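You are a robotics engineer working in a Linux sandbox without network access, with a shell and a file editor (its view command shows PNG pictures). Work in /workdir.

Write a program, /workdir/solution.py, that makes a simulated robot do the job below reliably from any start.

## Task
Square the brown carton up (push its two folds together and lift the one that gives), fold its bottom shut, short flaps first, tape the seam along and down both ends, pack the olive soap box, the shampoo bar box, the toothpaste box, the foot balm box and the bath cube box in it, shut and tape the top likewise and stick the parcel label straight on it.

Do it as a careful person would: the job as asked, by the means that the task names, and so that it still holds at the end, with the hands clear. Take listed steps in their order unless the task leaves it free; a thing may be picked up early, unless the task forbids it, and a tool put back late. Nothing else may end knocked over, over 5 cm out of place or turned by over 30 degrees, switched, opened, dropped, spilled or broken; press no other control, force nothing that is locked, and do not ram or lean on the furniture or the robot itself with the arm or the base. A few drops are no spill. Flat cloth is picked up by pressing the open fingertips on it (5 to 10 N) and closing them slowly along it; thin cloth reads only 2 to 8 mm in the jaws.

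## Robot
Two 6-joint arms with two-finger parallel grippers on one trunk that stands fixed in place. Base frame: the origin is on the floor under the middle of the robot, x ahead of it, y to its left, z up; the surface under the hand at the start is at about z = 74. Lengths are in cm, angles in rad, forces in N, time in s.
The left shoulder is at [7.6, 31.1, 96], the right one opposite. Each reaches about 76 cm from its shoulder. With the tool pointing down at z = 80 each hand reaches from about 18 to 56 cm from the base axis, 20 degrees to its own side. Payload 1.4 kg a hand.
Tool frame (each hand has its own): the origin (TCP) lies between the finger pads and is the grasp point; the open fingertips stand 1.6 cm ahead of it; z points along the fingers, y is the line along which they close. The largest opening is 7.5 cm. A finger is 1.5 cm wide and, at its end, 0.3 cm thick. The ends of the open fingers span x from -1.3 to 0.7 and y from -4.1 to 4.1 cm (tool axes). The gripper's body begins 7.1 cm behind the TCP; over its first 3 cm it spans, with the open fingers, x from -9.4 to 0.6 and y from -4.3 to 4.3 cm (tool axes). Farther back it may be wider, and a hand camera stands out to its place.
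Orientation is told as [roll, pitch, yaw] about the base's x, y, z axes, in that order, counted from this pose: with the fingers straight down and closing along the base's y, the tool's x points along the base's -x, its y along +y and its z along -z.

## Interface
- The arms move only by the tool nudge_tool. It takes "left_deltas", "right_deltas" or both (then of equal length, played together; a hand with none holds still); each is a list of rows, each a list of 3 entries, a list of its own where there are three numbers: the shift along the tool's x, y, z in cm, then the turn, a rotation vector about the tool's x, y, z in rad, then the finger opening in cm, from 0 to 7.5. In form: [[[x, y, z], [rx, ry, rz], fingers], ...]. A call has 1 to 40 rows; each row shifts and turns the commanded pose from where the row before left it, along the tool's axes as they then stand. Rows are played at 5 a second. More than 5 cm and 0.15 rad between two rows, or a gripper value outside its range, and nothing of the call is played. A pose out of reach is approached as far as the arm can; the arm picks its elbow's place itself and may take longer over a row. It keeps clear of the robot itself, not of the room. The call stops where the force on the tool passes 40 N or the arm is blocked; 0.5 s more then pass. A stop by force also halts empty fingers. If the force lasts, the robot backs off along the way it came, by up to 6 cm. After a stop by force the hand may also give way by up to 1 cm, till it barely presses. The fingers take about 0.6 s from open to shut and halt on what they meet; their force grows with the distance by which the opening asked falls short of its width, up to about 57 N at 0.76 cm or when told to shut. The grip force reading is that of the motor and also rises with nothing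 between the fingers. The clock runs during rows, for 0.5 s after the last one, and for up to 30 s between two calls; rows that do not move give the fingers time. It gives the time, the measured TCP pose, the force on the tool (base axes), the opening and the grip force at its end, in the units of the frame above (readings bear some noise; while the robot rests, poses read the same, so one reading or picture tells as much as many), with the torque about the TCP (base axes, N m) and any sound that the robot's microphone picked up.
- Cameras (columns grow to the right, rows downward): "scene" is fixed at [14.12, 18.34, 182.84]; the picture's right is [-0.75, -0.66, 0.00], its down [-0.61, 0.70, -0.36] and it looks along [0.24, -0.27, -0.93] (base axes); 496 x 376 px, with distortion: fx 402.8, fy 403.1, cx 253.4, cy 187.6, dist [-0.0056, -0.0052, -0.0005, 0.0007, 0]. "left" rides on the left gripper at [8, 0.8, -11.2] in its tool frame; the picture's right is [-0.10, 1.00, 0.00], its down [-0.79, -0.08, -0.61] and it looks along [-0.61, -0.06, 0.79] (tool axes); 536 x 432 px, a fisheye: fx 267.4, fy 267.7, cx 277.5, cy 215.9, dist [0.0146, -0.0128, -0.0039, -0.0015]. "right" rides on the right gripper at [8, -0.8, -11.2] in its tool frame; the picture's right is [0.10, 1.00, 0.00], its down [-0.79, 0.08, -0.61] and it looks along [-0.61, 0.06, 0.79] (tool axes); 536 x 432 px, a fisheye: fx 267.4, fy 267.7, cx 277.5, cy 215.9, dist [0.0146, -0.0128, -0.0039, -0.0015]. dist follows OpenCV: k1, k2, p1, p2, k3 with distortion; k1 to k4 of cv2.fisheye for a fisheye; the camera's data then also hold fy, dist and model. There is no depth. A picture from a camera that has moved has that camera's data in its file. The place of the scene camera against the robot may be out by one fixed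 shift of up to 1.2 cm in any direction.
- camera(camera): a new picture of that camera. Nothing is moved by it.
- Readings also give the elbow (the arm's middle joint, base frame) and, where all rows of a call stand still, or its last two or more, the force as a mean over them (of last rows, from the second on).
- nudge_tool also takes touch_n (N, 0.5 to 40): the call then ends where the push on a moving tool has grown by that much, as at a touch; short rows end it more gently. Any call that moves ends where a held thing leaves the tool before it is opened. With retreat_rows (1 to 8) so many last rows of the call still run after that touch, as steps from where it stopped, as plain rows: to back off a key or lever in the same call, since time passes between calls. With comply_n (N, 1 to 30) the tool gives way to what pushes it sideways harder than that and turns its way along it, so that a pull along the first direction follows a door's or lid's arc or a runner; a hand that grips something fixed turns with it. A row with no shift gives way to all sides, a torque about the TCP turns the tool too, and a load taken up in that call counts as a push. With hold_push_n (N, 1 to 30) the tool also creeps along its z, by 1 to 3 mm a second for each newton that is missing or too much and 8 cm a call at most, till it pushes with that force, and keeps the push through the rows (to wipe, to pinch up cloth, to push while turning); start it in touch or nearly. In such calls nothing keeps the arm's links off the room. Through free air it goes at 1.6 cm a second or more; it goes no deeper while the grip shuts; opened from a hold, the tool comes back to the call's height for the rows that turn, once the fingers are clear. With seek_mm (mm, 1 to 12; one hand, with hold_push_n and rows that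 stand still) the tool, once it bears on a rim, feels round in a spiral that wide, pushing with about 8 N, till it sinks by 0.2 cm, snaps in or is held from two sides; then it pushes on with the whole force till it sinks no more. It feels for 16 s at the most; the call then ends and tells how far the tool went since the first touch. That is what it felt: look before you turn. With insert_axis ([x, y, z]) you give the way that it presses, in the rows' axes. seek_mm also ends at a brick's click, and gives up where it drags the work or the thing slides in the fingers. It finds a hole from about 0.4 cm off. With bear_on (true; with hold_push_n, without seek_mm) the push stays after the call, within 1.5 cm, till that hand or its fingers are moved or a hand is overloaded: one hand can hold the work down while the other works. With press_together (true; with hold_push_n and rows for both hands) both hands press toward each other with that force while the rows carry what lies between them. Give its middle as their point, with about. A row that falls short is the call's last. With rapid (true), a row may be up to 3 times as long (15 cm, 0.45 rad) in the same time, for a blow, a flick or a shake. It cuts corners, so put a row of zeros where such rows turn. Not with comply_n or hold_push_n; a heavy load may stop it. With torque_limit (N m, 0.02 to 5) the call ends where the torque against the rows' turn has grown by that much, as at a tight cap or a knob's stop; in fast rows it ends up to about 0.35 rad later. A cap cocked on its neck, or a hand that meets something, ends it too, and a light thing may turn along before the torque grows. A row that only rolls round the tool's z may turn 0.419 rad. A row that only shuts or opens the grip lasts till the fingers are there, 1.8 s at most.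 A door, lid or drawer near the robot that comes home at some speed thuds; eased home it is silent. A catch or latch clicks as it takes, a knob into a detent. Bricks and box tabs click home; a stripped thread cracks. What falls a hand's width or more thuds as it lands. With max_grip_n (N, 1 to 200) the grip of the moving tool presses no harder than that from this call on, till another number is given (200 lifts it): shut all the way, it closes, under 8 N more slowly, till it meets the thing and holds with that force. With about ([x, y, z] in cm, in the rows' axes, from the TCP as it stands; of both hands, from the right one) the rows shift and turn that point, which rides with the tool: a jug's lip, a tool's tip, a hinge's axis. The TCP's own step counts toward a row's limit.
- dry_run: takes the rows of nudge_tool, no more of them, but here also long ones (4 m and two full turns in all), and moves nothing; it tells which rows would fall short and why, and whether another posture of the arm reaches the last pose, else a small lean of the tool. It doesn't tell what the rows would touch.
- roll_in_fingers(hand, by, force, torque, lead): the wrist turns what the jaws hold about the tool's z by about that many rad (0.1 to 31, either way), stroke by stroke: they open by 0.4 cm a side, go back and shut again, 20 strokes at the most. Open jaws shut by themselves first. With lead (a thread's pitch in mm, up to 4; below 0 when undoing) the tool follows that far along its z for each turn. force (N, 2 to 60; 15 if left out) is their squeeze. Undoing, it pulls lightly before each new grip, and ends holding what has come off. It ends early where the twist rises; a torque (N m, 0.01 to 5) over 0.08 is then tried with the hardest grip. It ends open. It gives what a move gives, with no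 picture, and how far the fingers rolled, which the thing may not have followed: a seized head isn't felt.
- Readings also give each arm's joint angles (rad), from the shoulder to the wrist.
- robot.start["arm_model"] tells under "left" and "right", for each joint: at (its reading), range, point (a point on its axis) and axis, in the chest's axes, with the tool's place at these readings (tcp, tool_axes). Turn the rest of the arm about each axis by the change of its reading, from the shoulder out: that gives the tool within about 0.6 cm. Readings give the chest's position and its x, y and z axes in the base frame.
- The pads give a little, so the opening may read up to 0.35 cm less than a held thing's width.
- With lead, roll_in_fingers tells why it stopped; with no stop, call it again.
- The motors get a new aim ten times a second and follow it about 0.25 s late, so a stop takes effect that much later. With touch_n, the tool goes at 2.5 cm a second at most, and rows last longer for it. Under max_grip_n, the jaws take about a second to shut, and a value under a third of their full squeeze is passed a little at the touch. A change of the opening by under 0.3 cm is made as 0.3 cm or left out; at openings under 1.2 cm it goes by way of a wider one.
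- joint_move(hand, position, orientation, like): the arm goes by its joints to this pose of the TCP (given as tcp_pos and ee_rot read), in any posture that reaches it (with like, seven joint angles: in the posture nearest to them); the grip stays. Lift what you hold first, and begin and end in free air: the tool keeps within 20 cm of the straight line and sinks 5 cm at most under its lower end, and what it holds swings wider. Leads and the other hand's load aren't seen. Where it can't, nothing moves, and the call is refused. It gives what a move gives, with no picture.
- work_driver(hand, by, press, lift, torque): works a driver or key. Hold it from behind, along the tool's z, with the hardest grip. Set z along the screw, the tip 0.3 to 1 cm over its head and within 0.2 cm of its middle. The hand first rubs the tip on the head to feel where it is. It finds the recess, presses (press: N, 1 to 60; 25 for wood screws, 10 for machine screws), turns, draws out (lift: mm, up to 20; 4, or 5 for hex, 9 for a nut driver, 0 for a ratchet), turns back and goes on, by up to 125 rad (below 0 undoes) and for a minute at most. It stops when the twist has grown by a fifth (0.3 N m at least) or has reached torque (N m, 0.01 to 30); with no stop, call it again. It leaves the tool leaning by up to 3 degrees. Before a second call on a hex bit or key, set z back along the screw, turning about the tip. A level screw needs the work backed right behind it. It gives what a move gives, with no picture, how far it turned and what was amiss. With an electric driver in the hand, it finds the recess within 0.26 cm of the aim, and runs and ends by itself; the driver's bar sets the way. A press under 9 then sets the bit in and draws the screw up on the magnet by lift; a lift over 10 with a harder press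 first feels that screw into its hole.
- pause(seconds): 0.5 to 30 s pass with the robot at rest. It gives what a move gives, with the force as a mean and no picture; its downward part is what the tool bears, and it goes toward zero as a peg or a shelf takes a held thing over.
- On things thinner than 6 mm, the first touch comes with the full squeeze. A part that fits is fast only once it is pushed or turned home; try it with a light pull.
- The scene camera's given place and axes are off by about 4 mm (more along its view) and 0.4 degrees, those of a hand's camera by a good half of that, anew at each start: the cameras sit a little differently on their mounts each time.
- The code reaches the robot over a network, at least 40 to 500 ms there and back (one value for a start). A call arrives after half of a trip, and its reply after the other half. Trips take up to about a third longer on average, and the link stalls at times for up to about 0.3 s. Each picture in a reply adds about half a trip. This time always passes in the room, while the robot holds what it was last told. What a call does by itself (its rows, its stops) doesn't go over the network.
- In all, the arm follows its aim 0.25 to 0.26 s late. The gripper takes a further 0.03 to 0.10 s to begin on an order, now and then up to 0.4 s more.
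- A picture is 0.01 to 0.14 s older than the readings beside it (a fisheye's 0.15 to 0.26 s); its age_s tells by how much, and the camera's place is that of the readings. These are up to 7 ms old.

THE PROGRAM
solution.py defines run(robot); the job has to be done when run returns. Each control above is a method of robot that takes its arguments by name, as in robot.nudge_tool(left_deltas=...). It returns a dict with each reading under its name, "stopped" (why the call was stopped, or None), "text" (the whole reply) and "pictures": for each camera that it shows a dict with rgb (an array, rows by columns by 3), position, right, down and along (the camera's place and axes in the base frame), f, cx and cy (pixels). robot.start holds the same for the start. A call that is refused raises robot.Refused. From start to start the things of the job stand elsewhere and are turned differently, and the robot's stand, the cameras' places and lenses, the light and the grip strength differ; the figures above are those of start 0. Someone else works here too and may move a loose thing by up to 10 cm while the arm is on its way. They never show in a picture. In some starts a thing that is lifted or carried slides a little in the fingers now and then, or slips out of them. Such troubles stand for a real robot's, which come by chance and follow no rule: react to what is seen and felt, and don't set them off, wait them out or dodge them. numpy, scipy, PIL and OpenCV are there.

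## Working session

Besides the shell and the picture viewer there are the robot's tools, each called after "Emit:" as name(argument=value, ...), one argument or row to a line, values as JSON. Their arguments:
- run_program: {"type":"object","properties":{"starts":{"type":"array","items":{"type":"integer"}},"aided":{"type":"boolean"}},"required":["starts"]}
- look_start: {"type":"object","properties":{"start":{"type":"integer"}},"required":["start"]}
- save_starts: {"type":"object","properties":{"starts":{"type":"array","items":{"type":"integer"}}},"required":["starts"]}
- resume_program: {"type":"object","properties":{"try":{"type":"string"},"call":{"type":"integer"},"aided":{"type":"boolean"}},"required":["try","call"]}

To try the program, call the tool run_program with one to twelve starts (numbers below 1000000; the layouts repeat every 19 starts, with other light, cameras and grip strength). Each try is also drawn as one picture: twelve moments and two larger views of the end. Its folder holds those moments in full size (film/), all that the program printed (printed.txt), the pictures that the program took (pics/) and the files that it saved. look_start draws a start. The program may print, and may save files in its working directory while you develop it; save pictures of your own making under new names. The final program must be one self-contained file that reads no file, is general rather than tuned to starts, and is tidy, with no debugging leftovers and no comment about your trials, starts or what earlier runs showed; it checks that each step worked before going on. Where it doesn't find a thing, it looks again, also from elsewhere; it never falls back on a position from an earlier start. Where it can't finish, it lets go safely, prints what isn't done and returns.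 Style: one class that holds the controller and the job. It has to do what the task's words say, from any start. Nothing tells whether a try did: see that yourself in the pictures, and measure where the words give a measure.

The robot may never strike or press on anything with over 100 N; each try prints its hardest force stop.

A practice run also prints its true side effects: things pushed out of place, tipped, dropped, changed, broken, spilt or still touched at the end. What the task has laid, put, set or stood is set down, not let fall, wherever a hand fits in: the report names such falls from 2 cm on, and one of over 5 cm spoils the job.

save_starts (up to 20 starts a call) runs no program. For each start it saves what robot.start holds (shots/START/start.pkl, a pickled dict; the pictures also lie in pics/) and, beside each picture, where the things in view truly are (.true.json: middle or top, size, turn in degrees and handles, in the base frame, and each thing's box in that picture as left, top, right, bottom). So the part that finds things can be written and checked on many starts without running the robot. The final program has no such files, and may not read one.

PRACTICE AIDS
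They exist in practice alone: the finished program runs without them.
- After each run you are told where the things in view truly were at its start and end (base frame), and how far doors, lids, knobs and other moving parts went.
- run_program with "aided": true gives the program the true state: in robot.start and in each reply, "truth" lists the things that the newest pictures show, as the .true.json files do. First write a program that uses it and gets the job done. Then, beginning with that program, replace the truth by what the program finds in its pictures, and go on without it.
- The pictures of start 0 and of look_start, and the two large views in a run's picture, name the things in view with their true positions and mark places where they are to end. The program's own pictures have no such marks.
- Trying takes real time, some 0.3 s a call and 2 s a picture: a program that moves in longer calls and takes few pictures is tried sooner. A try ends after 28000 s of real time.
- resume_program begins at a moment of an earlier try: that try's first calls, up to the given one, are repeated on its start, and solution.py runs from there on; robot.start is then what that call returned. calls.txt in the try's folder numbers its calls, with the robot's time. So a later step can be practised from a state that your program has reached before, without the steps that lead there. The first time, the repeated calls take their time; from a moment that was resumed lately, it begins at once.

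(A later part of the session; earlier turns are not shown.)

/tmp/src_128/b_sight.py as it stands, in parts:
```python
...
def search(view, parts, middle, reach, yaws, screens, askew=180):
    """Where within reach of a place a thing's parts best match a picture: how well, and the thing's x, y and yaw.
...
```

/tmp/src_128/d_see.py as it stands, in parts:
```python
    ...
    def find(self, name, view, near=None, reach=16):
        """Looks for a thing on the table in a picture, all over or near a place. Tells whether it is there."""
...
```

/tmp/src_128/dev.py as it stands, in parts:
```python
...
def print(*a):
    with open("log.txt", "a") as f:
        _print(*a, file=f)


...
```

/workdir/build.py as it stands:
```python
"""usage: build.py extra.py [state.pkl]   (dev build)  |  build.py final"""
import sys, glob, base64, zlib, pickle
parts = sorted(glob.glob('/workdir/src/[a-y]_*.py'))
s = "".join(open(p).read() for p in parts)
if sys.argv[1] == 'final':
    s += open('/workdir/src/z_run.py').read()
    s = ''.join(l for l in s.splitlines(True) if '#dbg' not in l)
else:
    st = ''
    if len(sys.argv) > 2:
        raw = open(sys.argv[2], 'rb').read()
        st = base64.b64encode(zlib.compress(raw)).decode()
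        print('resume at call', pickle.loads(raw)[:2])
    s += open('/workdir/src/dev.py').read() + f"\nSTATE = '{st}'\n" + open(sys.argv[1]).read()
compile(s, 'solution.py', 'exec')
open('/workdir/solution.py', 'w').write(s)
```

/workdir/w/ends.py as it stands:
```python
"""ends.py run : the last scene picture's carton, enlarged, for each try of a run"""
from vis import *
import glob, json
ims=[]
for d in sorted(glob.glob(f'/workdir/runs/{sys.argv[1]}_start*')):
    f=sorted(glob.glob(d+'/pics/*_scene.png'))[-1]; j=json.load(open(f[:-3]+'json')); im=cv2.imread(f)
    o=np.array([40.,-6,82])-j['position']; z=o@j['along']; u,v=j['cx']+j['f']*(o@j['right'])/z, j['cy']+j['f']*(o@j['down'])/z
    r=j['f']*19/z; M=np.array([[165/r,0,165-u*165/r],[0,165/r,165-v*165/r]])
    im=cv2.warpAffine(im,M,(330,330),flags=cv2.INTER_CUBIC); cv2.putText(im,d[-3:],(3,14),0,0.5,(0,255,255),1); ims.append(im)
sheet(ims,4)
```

Emit:
run_program(
  starts=[456,457,458,459,460,461,462,463,464,465,466,467],
  aided=true,
)

```text
start 456: the program ran to its end; ended at 1496 s after 543 calls; force stops 0; side effects: none; picture: runs/128_start456/film.png
truly, at the start (base frame, cm): brown carton middle [43.1, -16.4, 74.2], turned -109.0 degrees; olive soap box middle [33.4, 25.3, 75.5], turned 24.0 degrees; brown carton inside top [38.8, -14.9, 82.3], turned -109.0 degrees; shampoo bar box middle [60.9, 8.6, 75.5], turned 154.0 degrees; toothpaste box middle [61.5, 20.3, 75.5], turned -130.0 degrees; foot balm box middle [49.1, 17.6, 75.8], turned 49.0 degrees; bath cube box middle [47.0, 30.0, 75.6], turned -52.0 degrees; parcel label middle [63.9, -34.3, 81.5], turned -98.0 degrees; brown carton right bottom flap middle [28.5, -32.0, 74.5], turned to -0.0 degrees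 (shut 90.0, open 0.0); brown carton back bottom flap middle [29.3, -28.6, 75.1], turned to 0.0 degrees (shut 90.0, open 0.0); brown carton back wall middle [37.9, -31.5, 75.1], turned to 178.0 degrees (shut 90.0, open 0.0); brown carton back top flap middle [46.6, -34.5, 75.1], turned to 0.0 degrees (shut 90.0, open 0.0); blue tape gun middle [49.9, -55.6, 76.9], turned -4.0 degrees; brown carton front bottom flap middle [34.4, -13.4, 74.2], turned to 0.0 degrees (shut 90.0, open 0.0); brown carton left bottom flap middle [35.9, -10.2, 74.8], turned to 0.0 degrees (shut 90.0, open 0.0); brown carton front top flap middle [51.7, -19.3, 74.2], turned to 0.0 degrees (shut 90.0, open 0.0)
truly, at the end (base frame, cm): brown carton middle [43.9, -0.2, 79.2], turned -33.0 degrees; parcel label middle [41.3, -4.3, 84.5], turned -122.0 degrees
truly, parts that move: brown carton right bottom flap turns from 90 (shut) to 0 (open) degrees: -0 at the start, -0 to 160.3 on the way, 89.7 at the end; brown carton back bottom flap turns from 90 (shut) to 0 (open) degrees: 0 at the start, -5.2 to 90.7 on the way, 90 at the end; brown carton back wall turns from 90 (shut) to 0 (open) degrees: 178 at the start, 45.2 to 178 on the way, 89.5 at the end; brown carton back top flap turns from 90 (shut) to 0 (open) degrees: 0 at the start, -5.8 to 90.3 on the way, 90.2 at the end; brown carton front bottom flap turns from 90 (shut) to 0 (open) degrees: 0 at the start, -4.2 to 90.7 on the way, 90 at the end; brown carton left bottom flap turns from 90 (shut) to 0 (open) degrees: 0 at the start, -0.6 to 160.1 on the way, 90 at the end; brown carton front top flap turns from 90 (shut) to 0 (open) degrees: 0 at the start, -0.4 to 90.8 on the way, 90.3 at the end; brown carton left wall turns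 from 90 (shut) to 0 (open) degrees: 2 at the start, 2 to 134.8 on the way, 90.5 at the end
done

start 457: the program ran to its end; ended at 1524 s after 567 calls; force stops 0; side effects: none; picture: runs/128_start457/film.png
truly, at the start (base frame, cm): brown carton middle [27.8, -8.3, 74.2], turned -92.0 degrees; olive soap box middle [52.7, 16.8, 75.5], turned -159.0 degrees; brown carton inside top [23.3, -8.2, 82.3], turned -92.0 degrees; shampoo bar box middle [22.2, 17.4, 75.5], turned -127.0 degrees; toothpaste box middle [42.9, 14.0, 75.5], turned 101.0 degrees; foot balm box middle [53.2, -6.2, 75.8], turned -11.0 degrees; bath cube box middle [49.7, 33.6, 75.6], turned -122.0 degrees; parcel label middle [58.7, -36.7, 81.5], turned -84.0 degrees; brown carton back top flap middle [36.5, -24.6, 75.1], turned to 0.0 degrees (shut 90.0, open 0.0); brown carton back wall middle [27.4, -24.3, 75.1], turned to 178.0 degrees (shut 90.0, open 0.0); brown carton front top flap middle [36.9, -8.6, 74.2], turned to 0.0 degrees (shut 90.0, open 0.0); brown carton left top flap middle [36.6, -5.1, 74.8], turned to 0.0 degrees (shut 90.0, open 0.0); brown carton left wall middle [27.9, -4.8, 74.8], turned to 2.0 degrees (shut 90.0, open 0.0); brown carton back bottom flap middle [18.2, -24.1, 75.1], turned to 0.0 degrees (shut 90.0, open 0.0); blue tape gun middle [35.9, -44.4, 76.9], turned 22.0 degrees; brown carton front bottom flap middle [18.7, -8.1, 74.2], turned to 0.0 degrees (shut 90.0, open 0.0)
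truly, at the end (base frame, cm): brown carton middle [44.4, 0.4, 79.2], turned -35.0 degrees; parcel label middle [41.3, -3.8, 84.5], turned -125.0 degrees; blue tape gun middle [35.2, -44.5, 76.9], turned 21.0 degrees
truly, parts that move: brown carton back top flap turns from 90 (shut) to 0 (open) degrees: 0 at the start, -8.3 to 90.3 on the way, 90.2 at the end; brown carton back wall turns from 90 (shut) to 0 (open) degrees: 178 at the start, 45 to 178 on the way, 90.7 at the end; brown carton front top flap turns from 90 (shut) to 0 (open) degrees: 0 at the start, -0.4 to 90.8 on the way, 90.3 at the end; brown carton left top flap turns from 90 (shut) to 0 (open) degrees: 0 at the start, -1.5 to 161.4 on the way, 98.2 at the end; brown carton left wall turns from 90 (shut) to 0 (open) degrees: 2 at the start, 2 to 135 on the way, 89.3 at the end; brown carton back bottom flap turns from 90 (shut) to 0 (open) degrees: 0 at the start, -5.3 to 90.8 on the way, 90 at the end; brown carton front bottom flap turns from 90 (shut) to 0 (open) degrees: 0 at the start, -5 to 90.8 on the way, 90 at the end; brown carton left bottom flap turns from 90 (shut) to 0 (open) degrees: 0 at the start, -1 to 161.8 on the way, 89.9 at the end
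trouble room 93 the foot balm box is not in the fingers
done

start 458: the program ran to its end; ended at 1456 s after 551 calls; force stops 0; side effects: none; picture: runs/128_start458/film.png
truly, at the start (base frame, cm): brown carton middle [44.0, 3.0, 74.2], turned -90.0 degrees; olive soap box middle [35.2, 26.6, 75.5], turned -101.0 degrees; brown carton inside top [39.5, 3.0, 82.3], turned -90.0 degrees; shampoo bar box middle [44.3, 42.5, 75.5], turned -156.0 degrees; toothpaste box middle [50.1, 30.3, 75.5], turned -177.0 degrees; foot balm box middle [47.8, 18.9, 75.8], turned -34.0 degrees; bath cube box middle [61.0, 40.5, 75.6], turned 54.0 degrees; parcel label middle [66.0, -25.0, 81.5], turned -90.0 degrees; blue tape gun middle [46.9, -38.6, 76.9], turned 10.0 degrees; brown carton left bottom flap middle [35.3, 6.5, 74.8], turned to 0.0 degrees (shut 90.0, open 0.0); brown carton left wall middle [44.0, 6.5, 74.8], turned to 2.0 degrees (shut 90.0, open 0.0); brown carton front bottom flap middle [34.9, 3.0, 74.2], turned to 0.0 degrees (shut 90.0, open 0.0); brown carton right bottom flap middle [35.3, -16.5, 74.5], turned to -0.0 degrees (shut 90.0, open 0.0); brown carton left top flap middle [52.7, 6.5, 74.8], turned to 0.0 degrees (shut 90.0, open 0.0); brown carton back bottom flap middle [34.9, -13.0, 75.1], turned to 0.0 degrees (shut 90.0, open 0.0); brown carton front top flap middle [53.1, 3.0, 74.2], turned to 0.0 degrees (shut 90.0, open 0.0)
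truly, at the end (base frame, cm): brown carton middle [44.2, -0.2, 79.2], turned -34.0 degrees; parcel label middle [42.0, -4.3, 84.5], turned -125.0 degrees
truly, parts that move: brown carton left bottom flap turns from 90 (shut) to 0 (open) degrees: 0 at the start, -0.3 to 162.1 on the way, 89.9 at the end; brown carton left wall turns from 90 (shut) to 0 (open) degrees: 2 at the start, 2 to 134.7 on the way, 88.9 at the end; brown carton front bottom flap turns from 90 (shut) to 0 (open) degrees: 0 at the start, -3.9 to 90.8 on the way, 90 at the end; brown carton right bottom flap turns from 90 (shut) to 0 (open) degrees: -0 at the start, -0.6 to 160.6 on the way, 89.7 at the end; brown carton left top flap turns from 90 (shut) to 0 (open) degrees: 0 at the start, -1.5 to 162.4 on the way, 98.7 at the end; brown carton back bottom flap turns from 90 (shut) to 0 (open) degrees: 0 at the start, -4.9 to 90.7 on the way, 90 at the end; brown carton front top flap turns from 90 (shut) to 0 (open) degrees: 0 at the start, 0 to 90.7 on the way, 90.3 at the end; brown carton back wall turns from 90 (shut) to 0 (open) degrees: 178 at the start, 45.3 to 178 on the way, 91.1 at the end
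trouble p5 359 the toothpaste box has slipped out of the fingers
done

start 459: the program ran to its end; ended at 1456 s after 518 calls; force stops 0; side effects: none; picture: runs/128_start459/film.png
truly, at the start (base frame, cm): brown carton middle [28.8, -5.6, 74.2], turned -66.0 degrees; olive soap box middle [28.3, 23.9, 75.5], turned -98.0 degrees; brown carton inside top [24.8, -7.4, 82.3], turned -66.0 degrees; shampoo bar box middle [32.6, 46.3, 75.5], turned -104.0 degrees; toothpaste box middle [53.8, 0.1, 75.5], turned 0.0 degrees; foot balm box middle [49.9, 40.3, 75.8], turned 21.0 degrees; bath cube box middle [48.4, 17.4, 75.6], turned -114.0 degrees; parcel label middle [59.5, -30.9, 81.5], turned -114.0 degrees; brown carton left wall middle [27.4, -2.4, 74.8], turned to 2.0 degrees (shut 90.0, open 0.0); brown carton back wall middle [35.3, -20.2, 75.1], turned to 178.0 degrees (shut 90.0, open 0.0); brown carton front top flap middle [37.2, -1.9, 74.2], turned to 0.0 degrees (shut 90.0, open 0.0); brown carton front bottom flap middle [20.5, -9.3, 74.2], turned to 0.0 degrees (shut 90.0, open 0.0); brown carton left top flap middle [35.4, 1.1, 74.8], turned to 0.0 degrees (shut 90.0, open 0.0); brown carton left bottom flap middle [19.4, -6.0, 74.8], turned to 0.0 degrees (shut 90.0, open 0.0); brown carton back top flap middle [43.7, -16.5, 75.1], turned to 0.0 degrees (shut 90.0, open 0.0); brown carton back bottom flap middle [27.0, -23.9, 75.1], turned to 0.0 degrees (shut 90.0, open 0.0)
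truly, at the end (base frame, cm): brown carton middle [44.3, 0.0, 79.2], turned -34.0 degrees; parcel label middle [42.2, -4.4, 84.5], turned -126.0 degrees; blue tape gun middle [35.5, -49.1, 76.9], turned 22.0 degrees
truly, parts that move: brown carton left wall turns from 90 (shut) to 0 (open) degrees: 2 at the start, 2 to 134.2 on the way, 90.3 at the end; brown carton back wall turns from 90 (shut) to 0 (open) degrees: 178 at the start, 45.8 to 178 on the way, 89.7 at the end; brown carton front top flap turns from 90 (shut) to 0 (open) degrees: 0 at the start, 0 to 90.9 on the way, 90.3 at the end; brown carton front bottom flap turns from 90 (shut) to 0 (open) degrees: 0 at the start, -4.1 to 90.7 on the way, 90 at the end; brown carton left top flap turns from 90 (shut) to 0 (open) degrees: 0 at the start, -1 to 162 on the way, 98.6 at the end; brown carton left bottom flap turns from 90 (shut) to 0 (open) degrees: 0 at the start, -0.2 to 161.9 on the way, 90 at the end; brown carton back top flap turns from 90 (shut) to 0 (open) degrees: 0 at the start, -7.5 to 90.3 on the way, 90.2 at the end; brown carton back bottom flap turns from 90 (shut) to 0 (open) degrees: 0 at the start, -5 to 90.8 on the way, 90 at the end
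done

start 460: the program ran to its end; ended at 1309 s after 534 calls; force stops 0; side effects: none; picture: runs/128_start460/film.png
truly, at the start (base frame, cm): brown carton middle [34.8, -8.5, 74.2], turned -82.0 degrees; olive soap box middle [30.2, 10.1, 75.5], turned 96.0 degrees; brown carton inside top [30.4, -9.2, 82.3], turned -82.0 degrees; shampoo bar box middle [34.7, 20.8, 75.5], turned -177.0 degrees; toothpaste box middle [57.1, 4.9, 75.5], turned -29.0 degrees; foot balm box middle [36.3, 31.1, 75.8], turned 107.0 degrees; bath cube box middle [63.8, 17.7, 75.6], turned -143.0 degrees; parcel label middle [61.6, -34.8, 81.5], turned -91.0 degrees; brown carton front bottom flap middle [25.8, -9.9, 74.2], turned to 0.0 degrees (shut 90.0, open 0.0); brown carton left bottom flap middle [25.7, -6.3, 74.8], turned to 0.0 degrees (shut 90.0, open 0.0); brown carton left wall middle [34.3, -5.1, 74.8], turned to 2.0 degrees (shut 90.0, open 0.0); brown carton back bottom flap middle [28.1, -25.7, 75.1], turned to 0.0 degrees (shut 90.0, open 0.0); brown carton back wall middle [37.2, -24.3, 75.1], turned to 178.0 degrees (shut 90.0, open 0.0); brown carton left top flap middle [43.0, -3.8, 74.8], turned to 0.0 degrees (shut 90.0, open 0.0); brown carton front top flap middle [43.9, -7.2, 74.2], turned to 0.0 degrees (shut 90.0, open 0.0); brown carton back top flap middle [46.2, -23.0, 75.1], turned to 0.0 degrees (shut 90.0, open 0.0)
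truly, at the end (base frame, cm): brown carton middle [44.4, -0.6, 79.2], turned -34.0 degrees; parcel label middle [42.5, -4.6, 84.5], turned -123.0 degrees
truly, parts that move: brown carton front bottom flap turns from 90 (shut) to 0 (open) degrees: 0 at the start, -4.1 to 90.7 on the way, 90 at the end; brown carton left bottom flap turns from 90 (shut) to 0 (open) degrees: 0 at the start, 0 to 161.8 on the way, 91.4 at the end; brown carton left wall turns from 90 (shut) to 0 (open) degrees: 2 at the start, 2 to 133 on the way, 88.6 at the end; brown carton back bottom flap turns from 90 (shut) to 0 (open) degrees: 0 at the start, -4.9 to 90.6 on the way, 90 at the end; brown carton back wall turns from 90 (shut) to 0 (open) degrees: 178 at the start, 47 to 178 on the way, 91.4 at the end; brown carton left top flap turns from 90 (shut) to 0 (open) degrees: 0 at the start, -0.3 to 162.2 on the way, 98.5 at the end; brown carton front top flap turns from 90 (shut) to 0 (open) degrees: 0 at the start, -0.7 to 90.6 on the way, 90.3 at the end; brown carton back top flap turns from 90 (shut) to 0 (open) degrees: 0 at the start, -6.3 to 90.3 on the way, 90.2 at the end
done

start 461: the program ran to its end; ended at 1537 s after 556 calls; force stops 0; side effects: none; picture: runs/128_start461/film.png
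truly, at the start (base frame, cm): brown carton middle [44.0, -12.0, 74.2], turned -90.0 degrees; olive soap box middle [44.8, 6.3, 75.5], turned -65.0 degrees; brown carton inside top [39.5, -12.0, 82.3], turned -90.0 degrees; shampoo bar box middle [37.7, 28.2, 75.5], turned -122.0 degrees; toothpaste box middle [54.5, 16.3, 75.5], turned 179.0 degrees; foot balm box middle [66.4, 9.1, 75.8], turned 12.0 degrees; bath cube box middle [59.9, 25.6, 75.6], turned 12.0 degrees; parcel label middle [72.4, -41.0, 81.5], turned -62.0 degrees; brown carton back bottom flap middle [34.9, -28.0, 75.1], turned to 0.0 degrees (shut 90.0, open 0.0); blue tape gun middle [47.9, -46.9, 76.9], turned 16.0 degrees; brown carton back wall middle [44.0, -28.0, 75.1], turned to 178.0 degrees (shut 90.0, open 0.0); brown carton back top flap middle [53.1, -28.0, 75.1], turned to 0.0 degrees (shut 90.0, open 0.0)
truly, at the end (base frame, cm): brown carton middle [44.6, -0.1, 79.2], turned -33.0 degrees; parcel label middle [41.3, -4.9, 84.5], turned 58.0 degrees
truly, parts that move: brown carton back bottom flap turns from 90 (shut) to 0 (open) degrees: 0 at the start, -5.9 to 90.6 on the way, 90 at the end; brown carton back wall turns from 90 (shut) to 0 (open) degrees: 178 at the start, 45 to 178 on the way, 88.6 at the end; brown carton back top flap turns from 90 (shut) to 0 (open) degrees: 0 at the start, -6.5 to 90.3 on the way, 90.2 at the end; brown carton left bottom flap turns from 90 (shut) to 0 (open) degrees: 0 at the start, -0.3 to 161.8 on the way, 89.9 at the end; brown carton left wall turns from 90 (shut) to 0 (open) degrees: 2 at the start, 2 to 135 on the way, 91.4 at the end; brown carton front bottom flap turns from 90 (shut) to 0 (open) degrees: 0 at the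 start, -5.1 to 90.6 on the way, 90 at the end; brown carton left top flap turns from 90 (shut) to 0 (open) degrees: 0 at the start, -1.5 to 161.5 on the way, 98.2 at the end; brown carton front top flap turns from 90 (shut) to 0 (open) degrees: 0 at the start, -0.6 to 91 on the way, 90.3 at the end
trouble room 76 the toothpaste box is not in the fingers
done

start 462: the program ran to its end; ended at 1400 s after 577 calls; force stops 0; side effects: none; picture: runs/128_start462/film.png
truly, at the start (base frame, cm): brown carton middle [47.4, -10.2, 74.2], turned -113.0 degrees; olive soap box middle [32.1, 18.6, 75.5], turned 82.0 degrees; brown carton inside top [43.3, -8.5, 82.3], turned -113.0 degrees; shampoo bar box middle [45.4, 20.6, 75.5], turned -57.0 degrees; toothpaste box middle [60.6, 16.3, 75.5], turned 8.0 degrees; foot balm box middle [68.0, -8.0, 75.8], turned 33.0 degrees; bath cube box middle [45.4, 34.0, 75.6], turned 52.0 degrees; parcel label middle [72.0, -36.4, 81.5], turned -106.0 degrees; brown carton back bottom flap middle [32.8, -21.4, 75.1], turned to 0.0 degrees (shut 90.0, open 0.0); brown carton right bottom flap middle [31.8, -24.8, 74.5], turned to -0.0 degrees (shut 90.0, open 0.0); brown carton back wall middle [41.2, -24.9, 75.1], turned to 178.0 degrees (shut 90.0, open 0.0); brown carton front bottom flap middle [39.0, -6.7, 74.2], turned to 0.0 degrees (shut 90.0, open 0.0); brown carton left bottom flap middle [40.7, -3.6, 74.8], turned to 0.0 degrees (shut 90.0, open 0.0); brown carton left wall middle [48.8, -6.9, 74.8], turned to 2.0 degrees (shut 90.0, open 0.0); brown carton back top flap middle [49.7, -28.5, 75.1], turned to 0.0 degrees (shut 90.0, open 0.0); brown carton front top flap middle [55.8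, -13.7, 74.2], turned to 0.0 degrees (shut 90.0, open 0.0)
truly, at the end (base frame, cm): brown carton middle [44.2, 0.3, 79.2], turned -34.0 degrees; parcel label middle [42.1, -4.2, 84.5], turned -124.0 degrees
truly, parts that move: brown carton back bottom flap turns from 90 (shut) to 0 (open) degrees: 0 at the start, -5.1 to 90.8 on the way, 90 at the end; brown carton right bottom flap turns from 90 (shut) to 0 (open) degrees: -0 at the start, -0.2 to 160.6 on the way, 89.7 at the end; brown carton back wall turns from 90 (shut) to 0 (open) degrees: 178 at the start, 45.2 to 178 on the way, 90.2 at the end; brown carton front bottom flap turns from 90 (shut) to 0 (open) degrees: 0 at the start, -4.2 to 90.8 on the way, 90 at the end; brown carton left bottom flap turns from 90 (shut) to 0 (open) degrees: 0 at the start, -0.2 to 161.6 on the way, 90 at the end; brown carton left wall turns from 90 (shut) to 0 (open) degrees: 2 at the start, 2 to 134.8 on the way, 89.8 at the end; brown carton back top flap turns from 90 (shut) to 0 (open) degrees: 0 at the start, -5.8 to 90.3 on the way, 90.2 at the end; brown carton front top flap turns from 90 (shut) to 0 (open) degrees: 0 at the start, -1.3 to 90.6 on the way, 90.3 at the end
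done

start 463: the program ran to its end; ended at 1357 s after 550 calls; force stops 0; side effects: none; picture: runs/128_start463/film.png
truly, at the start (base frame, cm): brown carton middle [34.0, -2.0, 74.2], turned -90.0 degrees; olive soap box middle [21.1, 14.8, 75.5], turned 146.0 degrees; brown carton inside top [29.5, -2.0, 82.3], turned -90.0 degrees; shampoo bar box middle [34.6, 37.7, 75.5], turned 32.0 degrees; toothpaste box middle [46.9, 18.1, 75.5], turned 171.0 degrees; foot balm box middle [52.9, 4.9, 75.8], turned 54.0 degrees; bath cube box middle [50.2, 37.0, 75.6], turned -21.0 degrees; parcel label middle [56.0, -30.0, 81.5], turned -90.0 degrees; blue tape gun middle [36.9, -43.6, 76.9], turned 10.0 degrees; brown carton right bottom flap middle [25.3, -21.5, 74.5], turned to -0.0 degrees (shut 90.0, open 0.0); brown carton right wall middle [34.0, -21.5, 74.5], turned to 2.0 degrees (shut 90.0, open 0.0); brown carton left bottom flap middle [25.3, 1.5, 74.8], turned to 0.0 degrees (shut 90.0, open 0.0); brown carton left wall middle [34.0, 1.5, 74.8], turned to 2.0 degrees (shut 90.0, open 0.0); brown carton back bottom flap middle [24.9, -18.0, 75.1], turned to 0.0 degrees (shut 90.0, open 0.0); brown carton back wall middle [34.0, -18.0, 75.1], turned to 178.0 degrees (shut 90.0, open 0.0); brown carton front bottom flap middle [24.9, -2.0, 74.2], turned to 0.0 degrees (shut 90.0, open 0.0)
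truly, at the end (base frame, cm): brown carton middle [43.8, 0.4, 79.2], turned -33.0 degrees; parcel label middle [40.6, -3.6, 84.5], turned -124.0 degrees; blue tape gun middle [36.3, -43.5, 76.9], turned 10.0 degrees
truly, parts that move: brown carton right bottom flap turns from 90 (shut) to 0 (open) degrees: -0 at the start, -0 to 161.2 on the way, 89.7 at the end; brown carton right wall turns from 90 (shut) to 0 (open) degrees: 2 at the start, 2 to 133.4 on the way, 89.9 at the end; brown carton left bottom flap turns from 90 (shut) to 0 (open) degrees: 0 at the start, 0 to 161.7 on the way, 90 at the end; brown carton left wall turns from 90 (shut) to 0 (open) degrees: 2 at the start, 2 to 133.4 on the way, 89.9 at the end; brown carton back bottom flap turns from 90 (shut) to 0 (open) degrees: 0 at the start, -7.3 to 90.8 on the way, 90 at the end; brown carton back wall turns from 90 (shut) to 0 (open) degrees: 178 at the start, 46.6 to 178 on the way, 90.1 at the end; brown carton front bottom flap turns from 90 (shut) to 0 (open) degrees: 0 at the start, -4.5 to 90.8 on the way, 90.1 at the end; brown carton left top flap turns from 90 (shut) to 0 (open) degrees: 0 at the start, -0.3 to 162.2 on the way, 98.6 at the end
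done

start 464: the program ran to its end; ended at 1876 s after 687 calls; force stops 0; side effects: none; picture: runs/128_start464/film.png
truly, at the start (base frame, cm): brown carton middle [29.3, -10.4, 74.2], turned -76.0 degrees; olive soap box middle [48.3, 12.2, 75.5], turned 81.0 degrees; brown carton inside top [25.0, -11.5, 82.3], turned -76.0 degrees; shampoo bar box middle [36.2, 12.4, 75.5], turned 173.0 degrees; toothpaste box middle [26.3, 24.8, 75.5], turned 5.0 degrees; foot balm box middle [52.6, -15.8, 75.8], turned 30.0 degrees; bath cube box middle [49.3, 26.1, 75.6], turned 54.0 degrees; parcel label middle [64.8, -35.9, 81.5], turned -63.0 degrees; brown carton back wall middle [33.2, -25.9, 75.1], turned to 178.0 degrees (shut 90.0, open 0.0); brown carton back top flap middle [42.1, -23.7, 75.1], turned to 0.0 degrees (shut 90.0, open 0.0); brown carton front top flap middle [38.2, -8.2, 74.2], turned to 0.0 degrees (shut 90.0, open 0.0); brown carton left wall middle [28.5, -7.0, 74.8], turned to 2.0 degrees (shut 90.0, open 0.0); brown carton left top flap middle [37.0, -4.9, 74.8], turned to 0.0 degrees (shut 90.0, open 0.0); brown carton back bottom flap middle [24.3, -28.1, 75.1], turned to 0.0 degrees (shut 90.0, open 0.0); brown carton front bottom flap middle [20.5, -12.6, 74.2], turned to 0.0 degrees (shut 90.0, open 0.0); brown carton left bottom flap middle [20.0, -9.1, 74.8], turned to 0.0 degrees (shut 90.0, open 0.0)
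truly, at the end (base frame, cm): brown carton middle [43.9, -0.7, 79.2], turned -35.0 degrees; parcel label middle [40.9, -5.2, 84.5], turned 56.0 degrees; blue tape gun middle [35.4, -45.4, 76.9], turned -3.0 degrees
truly, parts that move: brown carton back wall turns from 90 (shut) to 0 (open) degrees: 178 at the start, 45.1 to 178 on the way, 91.1 at the end; brown carton back top flap turns from 90 (shut) to 0 (open) degrees: 0 at the start, -5.4 to 90.3 on the way, 90.2 at the end; brown carton front top flap turns from 90 (shut) to 0 (open) degrees: 0 at the start, -0.9 to 90.7 on the way, 90.3 at the end; brown carton left wall turns from 90 (shut) to 0 (open) degrees: 2 at the start, 2 to 134.9 on the way, 88.9 at the end; brown carton left top flap turns from 90 (shut) to 0 (open) degrees: 0 at the start, -1.5 to 161 on the way, 97.9 at the end; brown carton back bottom flap turns from 90 (shut) to 0 (open) degrees: 0 at the start, -6.1 to 90.8 on the way, 90 at the end; brown carton front bottom flap turns from 90 (shut) to 0 (open) degrees: 0 at the start, -4.3 to 90.8 on the way, 90 at the end; brown carton left bottom flap turns from 90 (shut) to 0 (open) degrees: 0 at the start, -0.9 to 161.1 on the way, 89.9 at the end
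trouble room 58 the gun has slipped out of the fingers
trouble p4 366 the bath cube box has slipped out of the fingers
trouble tape2 541 the tape does not lie along the seam and down both ends
done

start 465: the program ran to its end; ended at 1720 s after 586 calls; force stops 0; side effects: none; picture: runs/128_start465/film.png
truly, at the start (base frame, cm): brown carton middle [43.5, -4.0, 74.2], turned -92.0 degrees; olive soap box middle [64.8, 28.6, 75.5], turned 84.0 degrees; brown carton inside top [39.1, -3.8, 82.3], turned -92.0 degrees; shampoo bar box middle [45.2, 16.5, 75.5], turned 61.0 degrees; toothpaste box middle [48.1, 35.6, 75.5], turned -96.0 degrees; foot balm box middle [54.1, 23.3, 75.8], turned -109.0 degrees; bath cube box middle [32.2, 35.6, 75.6], turned 62.0 degrees; parcel label middle [69.4, -31.8, 81.5], turned -66.0 degrees; brown carton left bottom flap middle [34.9, -0.2, 74.8], turned to 0.0 degrees (shut 90.0, open 0.0); brown carton front bottom flap middle [34.4, -3.7, 74.2], turned to 0.0 degrees (shut 90.0, open 0.0); brown carton back bottom flap middle [33.8, -19.6, 75.1], turned to 0.0 degrees (shut 90.0, open 0.0); brown carton left wall middle [43.7, -0.5, 74.8], turned to 2.0 degrees (shut 90.0, open 0.0); brown carton back wall middle [42.9, -20.0, 75.1], turned to 178.0 degrees (shut 90.0, open 0.0); brown carton left top flap middle [52.4, -0.8, 74.8], turned to 0.0 degrees (shut 90.0, open 0.0); brown carton front top flap middle [52.6, -4.3, 74.2], turned to 0.0 degrees (shut 90.0, open 0.0); brown carton back top flap middle [52.1, -20.3, 75.1], turned to 0.0 degrees (shut 90.0, open 0.0)
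truly, at the end (base frame, cm): brown carton middle [44.0, 0.1, 79.2], turned -33.0 degrees; parcel label middle [41.8, -3.9, 84.5], turned -122.0 degrees
truly, parts that move: brown carton left bottom flap turns from 90 (shut) to 0 (open) degrees: 0 at the start, 0 to 161.5 on the way, 89.9 at the end; brown carton front bottom flap turns from 90 (shut) to 0 (open) degrees: 0 at the start, -4.5 to 90.8 on the way, 90 at the end; brown carton back bottom flap turns from 90 (shut) to 0 (open) degrees: 0 at the start, -5.3 to 90.8 on the way, 90 at the end; brown carton left wall turns from 90 (shut) to 0 (open) degrees: 2 at the start, 2 to 133.6 on the way, 89.5 at the end; brown carton back wall turns from 90 (shut) to 0 (open) degrees: 178 at the start, 46.4 to 178 on the way, 90.5 at the end; brown carton left top flap turns from 90 (shut) to 0 (open) degrees: 0 at the start, -0.7 to 159.7 on the way, 97.2 at the end; brown carton front top flap turns from 90 (shut) to 0 (open) degrees: 0 at the start, -0.5 to 90.7 on the way, 90.2 at the end; brown carton back top flap turns from 90 (shut) to 0 (open) degrees: 0 at the start, -6.5 to 90.3 on the way, 90.2 at the end
trouble tape1 179 the gun has slipped out of the fingers
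trouble tape1 192 the gun has slipped out of the fingers
trouble p3 348 the olive soap box is not in the fingers
done

start 466: the program ran to its end; ended at 1574 s after 589 calls; force stops 0; side effects: none; picture: runs/128_start466/film.png
truly, at the start (base frame, cm): brown carton middle [49.0, -12.0, 74.2], turned -90.0 degrees; olive soap box middle [67.0, -5.3, 75.5], turned 80.0 degrees; brown carton inside top [44.5, -12.0, 82.3], turned -90.0 degrees; shampoo bar box middle [41.2, 14.7, 75.5], turned -173.0 degrees; toothpaste box middle [39.0, 27.4, 75.5], turned -172.0 degrees; foot balm box middle [71.0, 13.0, 75.8], turned 151.0 degrees; bath cube box middle [59.7, 20.7, 75.6], turned 161.0 degrees; parcel label middle [71.0, -40.0, 81.5], turned -90.0 degrees; brown carton front bottom flap middle [39.9, -12.0, 74.2], turned to 0.0 degrees (shut 90.0, open 0.0); brown carton back bottom flap middle [39.9, -28.0, 75.1], turned to 0.0 degrees (shut 90.0, open 0.0); brown carton left bottom flap middle [40.3, -8.5, 74.8], turned to 0.0 degrees (shut 90.0, open 0.0); brown carton back wall middle [49.0, -28.0, 75.1], turned to 178.0 degrees (shut 90.0, open 0.0); brown carton left wall middle [49.0, -8.5, 74.8], turned to 2.0 degrees (shut 90.0, open 0.0); brown carton front top flap middle [58.1, -12.0, 74.2], turned to 0.0 degrees (shut 90.0, open 0.0); brown carton left top flap middle [57.7, -8.5, 74.8], turned to 0.0 degrees (shut 90.0, open 0.0); brown carton back top flap middle [58.1, -28.0, 75.1], turned to 0.0 degrees (shut 90.0, open 0.0)
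truly, at the end (base frame, cm): brown carton middle [43.9, -0.1, 79.2], turned -33.0 degrees; parcel label middle [41.9, -3.9, 84.5], turned -121.0 degrees
truly, parts that move: brown carton front bottom flap turns from 90 (shut) to 0 (open) degrees: 0 at the start, -4.2 to 90.8 on the way, 90.1 at the end; brown carton back bottom flap turns from 90 (shut) to 0 (open) degrees: 0 at the start, -6.6 to 90.8 on the way, 90 at the end; brown carton left bottom flap turns from 90 (shut) to 0 (open) degrees: 0 at the start, 0 to 160.9 on the way, 90 at the end; brown carton back wall turns from 90 (shut) to 0 (open) degrees: 178 at the start, 46.9 to 178 on the way, 90 at the end; brown carton left wall turns from 90 (shut) to 0 (open) degrees: 2 at the start, 2 to 133.1 on the way, 90 at the end; brown carton front top flap turns from 90 (shut) to 0 (open) degrees: 0 at the start, 0 to 90.9 on the way, 90.3 at the end; brown carton left top flap turns from 90 (shut) to 0 (open) degrees: 0 at the start, -1.5 to 160.3 on the way, 97.4 at the end; brown carton back top flap turns from 90 (shut) to 0 (open) degrees: 0 at the start, -4.7 to 90.3 on the way, 90.2 at the end
trouble p1 302 the shampoo bar box has been moved
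done

start 467: the program ran to its end; ended at 1403 s after 546 calls; force stops 0; side effects: none; picture: runs/128_start467/film.png
truly, at the start (base frame, cm): brown carton middle [42.2, 1.2, 74.2], turned -108.0 degrees; olive soap box middle [27.0, 38.0, 75.5], turned -171.0 degrees; brown carton inside top [38.0, 2.5, 82.3], turned -108.0 degrees; shampoo bar box middle [37.7, 25.4, 75.5], turned 52.0 degrees; toothpaste box middle [54.0, 18.7, 75.5], turned -9.0 degrees; foot balm box middle [49.4, 43.7, 75.8], turned 39.0 degrees; bath cube box middle [57.4, 31.6, 75.6], turned 100.0 degrees; parcel label middle [66.1, -27.1, 81.5], turned -95.0 degrees; blue tape gun middle [43.3, -39.1, 76.9], turned 17.0 degrees; brown carton right wall middle [36.2, -17.4, 74.5], turned to 2.0 degrees (shut 90.0, open 0.0); brown carton right bottom flap middle [27.9, -14.7, 74.5], turned to -0.0 degrees (shut 90.0, open 0.0); brown carton back wall middle [37.3, -14.1, 75.1], turned to 178.0 degrees (shut 90.0, open 0.0); brown carton back top flap middle [46.0, -16.9, 75.1], turned to 0.0 degrees (shut 90.0, open 0.0); brown carton back bottom flap middle [28.6, -11.2, 75.1], turned to 0.0 degrees (shut 90.0, open 0.0)
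truly, at the end (base frame, cm): brown carton middle [44.2, -0.1, 79.2], turned -34.0 degrees; parcel label middle [41.7, -4.7, 84.5], turned -123.0 degrees
truly, parts that move: brown carton right wall turns from 90 (shut) to 0 (open) degrees: 2 at the start, 2 to 133.1 on the way, 89.9 at the end; brown carton right bottom flap turns from 90 (shut) to 0 (open) degrees: -0 at the start, -0.2 to 161.2 on the way, 89.7 at the end; brown carton back wall turns from 90 (shut) to 0 (open) degrees: 178 at the start, 46.9 to 178 on the way, 90.1 at the end; brown carton back top flap turns from 90 (shut) to 0 (open) degrees: 0 at the start, -7 to 90.3 on the way, 90.2 at the end; brown carton back bottom flap turns from 90 (shut) to 0 (open) degrees: 0 at the start, -5.9 to 90.8 on the way, 90 at the end; brown carton left bottom flap turns from 90 (shut) to 0 (open) degrees: 0 at the start, 0 to 161.9 on the way, 90 at the end; brown carton left wall turns from 90 (shut) to 0 (open) degrees: 2 at the start, 2 to 133.1 on the way, 89.9 at the end; brown carton front bottom flap turns from 90 (shut) to 0 (open) degrees: 0 at the start, -4.2 to 90.8 on the way, 90 at the end
trouble tape2 416 the gun has slipped out of the fingers
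done
```

```bash
cd /workdir; cat > w/s63.py <<'EOF'
from s59 import *
for name,bad,R,snd,tp in rows:
    if name[:3]==sys.argv[1]: print(name[4:],'BAD' if bad else 'ok',snd[:6],f'y{R[3][1][0]-R[2][1][0]:.1f} w{R[2][1][0]:.1f} l{R[0][1][2]}',end=' | ')
EOF
w/py s63.py 128; echo; grep -B40 -m1 "tape does not lie" runs/128_start464/log.txt | grep -E "^  R|tape" | cut -c1-140 | head -24; w/py ends.py 128
```

```text
456 ok .r...r y0.4 w-12.8 l1.5 | 456 ok rSr..r y0.4 w-12.8 l1.4 | 457 ok .r...r y0.4 w-13.3 l1.2 | 457 ok rSr..r y0.4 w-13.3 l1.2 | 458 ok .rr..r y0.4 w-12.9 l1.3 | 458 ok rSr..r y0.5 w-12.6 l1.4 | 459 ok .r...r y0.4 w-13.0 l1.4 | 459 ok rSr..r y0.4 w-13.0 l1.2 | 460 ok .rr..r y0.5 w-13.3 l1.2 | 460 ok rSr..r y0.5 w-13.3 l1.5 | 461 ok .r...r y0.2 w-12.9 l1.6 | 461 ok rSr..r y0.2 w-12.8 l1.7 | 462 ok .r...r y0.2 w-12.8 l1.4 | 462 ok rSr..r y0.3 w-12.9 l1.3 | 463 ok .rr..r y0.4 w-13.0 l1.6 | 463 ok rSr..r y0.3 w-13.1 l1.6 | 464 ok .rr..r y0.4 w-12.9 l1.4 | 464 BAD rSr..r y0.4 w-12.9 l1.3 | 464 ok rSr..r y0.5 w-12.8 l1.2 | 465 ok .rr..r y0.5 w-12.9 l1.9 | 465 ok rSr..r y0.4 w-12.9 l1.6 | 466 ok .rr..r y0.5 w-12.9 l1.6 | 466 ok rSr..r y0.5 w-12.9 l1.6 | 467 ok .rr..r y0.4 w-12.9 l2.0 | 467 ok rSr..r y0.3 w-12.8 l1.6 | 
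  R500 (-12.9 -0.7 -5.0 0.8) -> (-13.2 0.8 -0.7) f (0.9 -1.6 0.8) [43.9, -0.7, 79.2] -35.0 
  R501 (-10.7 2.0 -5.0 0.0 -0.5) -> (-10.9 0.8 2.3) f (-0.0 -0.6 0.3) [43.9, -0.7, 79.2] -35.0 
  R502 (-10.9 1.3 -5.0 0.8 9.0) -> (-10.4 0.0 1.3) f (0.7 0.6 -9.4) [43.9, -0.7, 79.2] -35.0  heard: rip
  R503 (-9.4 1.3 -5.0 1.2 11.0) -> (-9.3 0.3 1.2) f (1.1 -0.4 -10.8) [43.9, -0.7, 79.2] -35.0  heard: rip
  R504 (-7.9 1.3 -5.0 1.2 11.0) -> (-8.0 0.5 1.2) f (1.1 -0.7 -10.5) [43.9, -0.7, 79.2] -35.0 
  R505 (-6.4 1.3 -5.0 1.2 11.0) -> (-6.6 0.3 1.2) f (1.2 -0.1 -10.8) [43.9, -0.7, 79.2] -35.0  heard: rip
  R506 (-4.9 1.3 -5.0 1.2 11.0) -> (-4.9 0.5 1.2) f (1.1 -0.4 -10.5) [43.9, -0.7, 79.2] -35.0  heard: rip
  R507 (-3.4 1.3 -5.0 1.2 11.0) -> (-3.5 0.5 1.2) f (1.0 -0.9 -10.4) [43.9, -0.7, 79.2] -35.0  heard: rip
  R511 (-1.9 1.3 -1.0 1.2 11.0) -> (-1.6 0.3 1.2) f (1.0 -0.4 -10.7) [43.9, -0.7, 79.2] -35.0  heard: rip
  R512 (-0.3 1.3 4.0 1.2 11.0) -> (0.0 0.3 1.2) f (0.9 -0.2 -10.9) [43.9, -0.7, 79.2] -35.0  heard: rip
  R513 (1.3 1.3 10.0 1.2 11.0) -> (1.5 0.5 1.3) f (0.9 -0.5 -10.5) [43.9, -0.7, 79.2] -35.0 
  R514 (2.8 1.3 17.0 1.2 10.5) -> (3.3 0.4 1.3) f (0.8 0.0 -10.6) [43.9, -0.7, 79.2] -35.0  heard: rip
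  R515 (4.4 1.3 24.0 1.2 10.0) -> (5.1 0.4 1.3) f (0.2 1.0 -11.2) [43.9, -0.7, 79.2] -35.0  heard: rip
  R516 (6.0 1.3 31.0 1.2 9.5) -> (6.8 0.5 1.3) f (-0.1 1.2 -10.9) [43.9, -0.7, 79.2] -35.0  heard: rip
  R517 (7.6 1.3 39.0 1.2 9.0) -> (8.3 0.7 1.2) f (0.3 0.3 -9.1) [43.9, -0.7, 79.2] -35.0  heard: rip
  R518 (9.2 1.2 46.0 1.0 7.0) -> (10.0 0.7 1.2) f (-0.3 0.6 -8.1) [43.9, -0.7, 79.2] -35.0 
  R519 (10.8 1.2 46.0 1.0 7.0) -> (11.2 0.6 1.2) f (1.0 -0.7 -7.3) [43.9, -0.7, 79.2] -35.0  heard: rip
  R520 (11.6 1.2 46.0 1.0 7.0) -> (13.9 0.4 -0.7) f (-0.5 0.1 -4.5) [43.9, -0.7, 79.2] -35.0 
   !! near right -0.3 robot in roll<tape<tape_shut
  R521 (13.9 -1.4 46.0) -> (14.1 0.5 -1.2) f (-0.9 0.7 -0.6) [43.9, -0.7, 79.2] -35.0 
   !! near right 0.1 robot in roll<tape<tape_shut
  R522 (12.4 -1.4 46.0 -3.0 0.8) -> (13.2 0.8 -1.6) f (-3.6 -0.0 -0.5) [43.9, -0.7, 79.2] -35.0 
   !! near right 0.1 robot in roll<tape<tape_shut
  R523 (13.2 -1.2 46.0 -5.0 0.9) -> (13.1 0.1 -1.4) f (-4.0 -1.4 0.4) [43.9, -0.7, 79.2] -35.0 
```

```bash
cd /workdir && grep -B22 -m1 "tape does not lie" runs/128_start464/log.txt | grep -E "^  R|tape" | grep -v near | cut -c1-140 | tail -11; cat > w/s64.py <<'EOF'
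"""far corner: relation of the readings to the first rip"""
import glob,re
import numpy as np
out=[]
for f in sorted(glob.glob('/workdir/runs/1[012]*/log.txt')):
    L=open(f).read().split('\n')
    for i,l in enumerate(L):
        if re.search(r'R\d+ \(.* (46|50).0 -3.0 0.8\)',l):
            R=[m for m in (re.match(r'\s+R\d+ \((.*?)\) -> \((.*?)\) f \((.*?)\)(.*)',x) for x in L[i-14:i+24]) if m]
            k=[j for j,m in enumerate(R) if m[1].endswith('-3.0 0.8')][0]
            snd=''.join('S' if 'snap' in m[4] else 'r' if 'rip' in m[4] else '.' for m in R[k-4:k+4])
            P=np.array([[float(x) for x in m[2].split()] for m in R[k-3:k+4]]); Fo=np.array([[float(x) for x in m[3].split()] for m in R[k-3:k+4]])
            lev=float(R[k-2][1].split()[1])
            out.append((f.split('/')[-2][-12:],snd,lev,P,Fo))
from collections import defaultdict
g=defaultdict(list)
for n,snd,lev,P,Fo in out:
    first=snd[4:].find('r')
    g[first].append([P[3,2]-lev,P[4,2]-lev,Fo[3,0],Fo[4,0],P[3,1],P[4,1],P[1,0]-P[4,0],P[1,2]-lev,P[2,0]-P[4,0]])
    if first<0: print(n,snd,np.round(g[first][-1],1))
np.set_printoptions(precision=1,suppress=True,linewidth=200)
print('first rip; n; z3 z4 f3 f4 y3 y4 over drop out')
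for k,v in sorted(g.items()): v=np.array(v); print(k,len(v),'mean',v.mean(0),'min',v.min(0),'max',v.max(0))
EOF
w/py s64.py
```

```text
  R522 (12.4 -1.4 46.0 -3.0 0.8) -> (13.2 0.8 -1.6) f (-3.6 -0.0 -0.5) [43.9, -0.7, 79.2] -35.0 
  R523 (13.2 -1.2 46.0 -5.0 0.9) -> (13.1 0.1 -1.4) f (-4.0 -1.4 0.4) [43.9, -0.7, 79.2] -35.0 
  R524 (13.2 -3.3 46.0 -5.0 0.9) -> (13.1 0.2 -3.3) f (-5.0 0.2 -0.6) [43.9, -0.7, 79.2] -35.0 
  R525 (13.2 -6.4 46.0 -5.0 0.9) -> (13.2 0.3 -6.4) f (-5.4 0.6 -1.2) [43.9, -0.7, 79.2] -35.0 
  R526 (14.7 -5.8 38.0) -> (15.0 0.4 -5.9) f (-0.6 0.5 -0.9) [43.9, -0.7, 79.2] -35.0 
  R527 (16.2 -4.9 30.5) -> (16.3 0.7 -4.9) f (0.8 -1.7 1.3) [43.9, -0.7, 79.2] -35.0 
  R528 (18.2 -4.3 27.5) -> (18.3 0.5 -4.4) f (0.3 -0.9 0.9) [43.9, -0.7, 79.2] -35.0 
  R529 (20.2 -3.7 24.5) -> (20.3 0.6 -3.9) f (0.7 -2.0 1.8) [43.9, -0.7, 79.2] -35.0  heard: snap
      tape (0.89 0.87 0.88 0.90 0.89 0.92 0.91 0.92 0.94 0.93 0.93) (0.50 0.48 0.49 0.50 0.50 0.52 0.51 0.53 0.54 0.54 0.55)
      tape (0.37 0.38 0.38) (0.01 0.01 0.01)
!! TROUBLE tape2 541 the tape does not lie along the seam and down both ends | None | tape_shut < attempt
101_start337 .r...... [-2.6 -2.5 -3.5 -3.   0.8  0.8  1.2 -2.5  1.4]
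109_start376 ........ [-2.8 -2.7 -3.7 -5.4  1.8  1.5  1.3 -2.6  1.2]
111_start385 r....... [-2.7 -2.6 -2.8 -4.6  0.5  0.4  1.6 -2.4  1.8]
128_start464 .r...... [-2.8 -2.6 -3.6 -4.   0.8  0.1  0.8 -1.9  1. ]
first rip; n; z3 z4 f3 f4 y3 y4 over drop out
-1 4 mean [-2.7 -2.6 -3.4 -4.2  1.   0.7  1.2 -2.4  1.4] min [-2.8 -2.7 -3.7 -5.4  0.5  0.1  0.8 -2.6  1. ] max [-2.6 -2.5 -2.8 -3.   1.8  1.5  1.6 -1.9  1.8]
0 113 mean [-2.6 -2.6 -3.7 -4.7  0.3  0.2  1.5 -2.6  1.7] min [-3.2 -3.2 -5.7 -6.4 -1.1 -1.2  0.6 -3.8  0.9] max [-2.1 -2.2 -1.4 -2.3  1.6  1.3  2.9 -1.4  3.2]
1 43 mean [-2.5 -2.5 -3.2 -5.1  0.1  0.2  2.  -3.2  2.3] min [-3.  -3.1 -5.3 -7.3 -1.4 -1.1  1.4 -4.2  1.6] max [-2.1 -2.1 -1.7 -3.4  1.   1.   2.9 -2.1  3.2]
```

View /workdir/w/m.png

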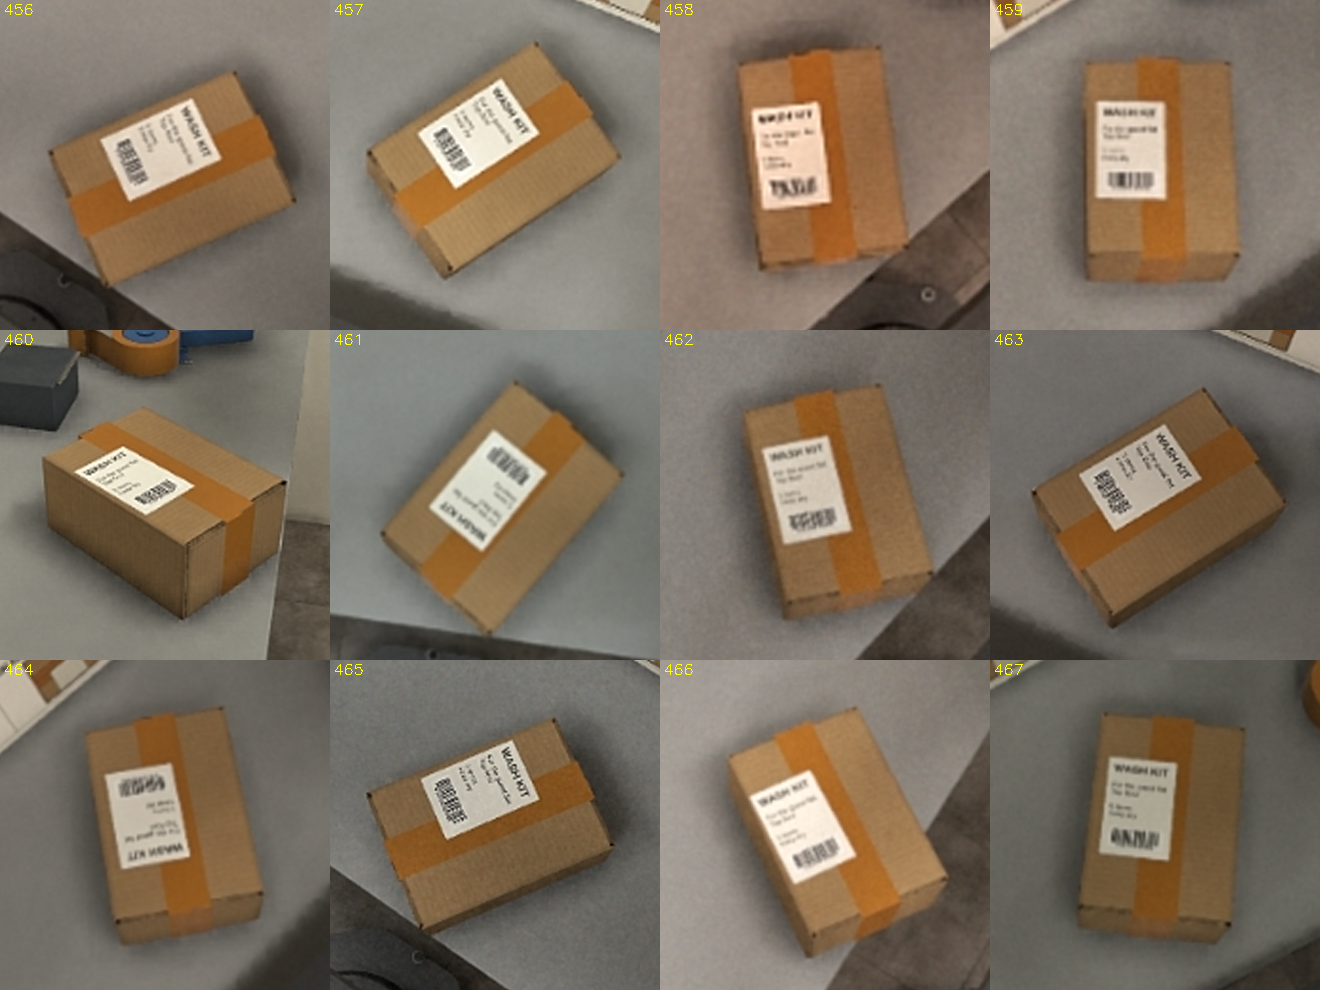

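```bash
cd /workdir && python3 build.py final && cp solution.py /tmp/pre_wrap.py && awk 'length>130{print FILENAME":"FNR": "$0}' solution.py; awk 'length>120' solution.py | wc -l
```

```text
solution.py:505:     return [Block(grip + rise * UP + R @ (block.centre - grip + 1.5 * bool(roll) * AHEAD), R @ block.R, block.half) for block in blocks]
solution.py:576:                 total, weight = (cv2.filter2D(layer, -1, np.float32(kernel / max(kernel.sum(), 1)), borderType=cv2.BORDER_CONSTANT)
solution.py:1336:         if min(self.rate("left", [prop(2.3)], ("table", *CARTON))[1], self.rate("right", [lifter(2.3, 0)], ("table", *CARTON))[1]) < 0:
solution.py:1339:         for height, lean, force in ((0.72 - 0.1 * self.tries, 18, 24), (0.3, -12, 27), (0.85, 18, 27), (0.55, 18, 30), (0.0, -12, 30)):
solution.py:1398:             return all(body_gap(Aim(flap.centre + flap.R @ [0, along, 1.4], turned(hinge, angle) @ R, 3.0), panels(start)[8:]) > 0.2
solution.py:2143:                      if option[1] > 0 else ((0, 0, 4), (0, 1.4, 2), (0, 1.4, 0.2), (0.5, 1.6, 0), (1, 1.6, 0), (1, 2, 2), (1, 2, 4)))
solution.py:2183:                     ((0, 3, None), (0, -0.5, None), (0, 0, -force * UP), (0.1, 0, pull), (0.55, 0, pull), (1, 0, pull), (1, 3, None))]
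solution.py:2521:         postures = choices(graded(range(-60, 61, 5), 0, 40), graded((20, 27, 34, 38, 42), 27, 20), graded((-1, 1)), graded((9, 3), 9, 5))
solution.py:2527:             posture, _, _, turn = self.choose(["right"], lambda _, *o: self.laying(*o), options, "lay the label", ignore=CARTON)[1]
77
```

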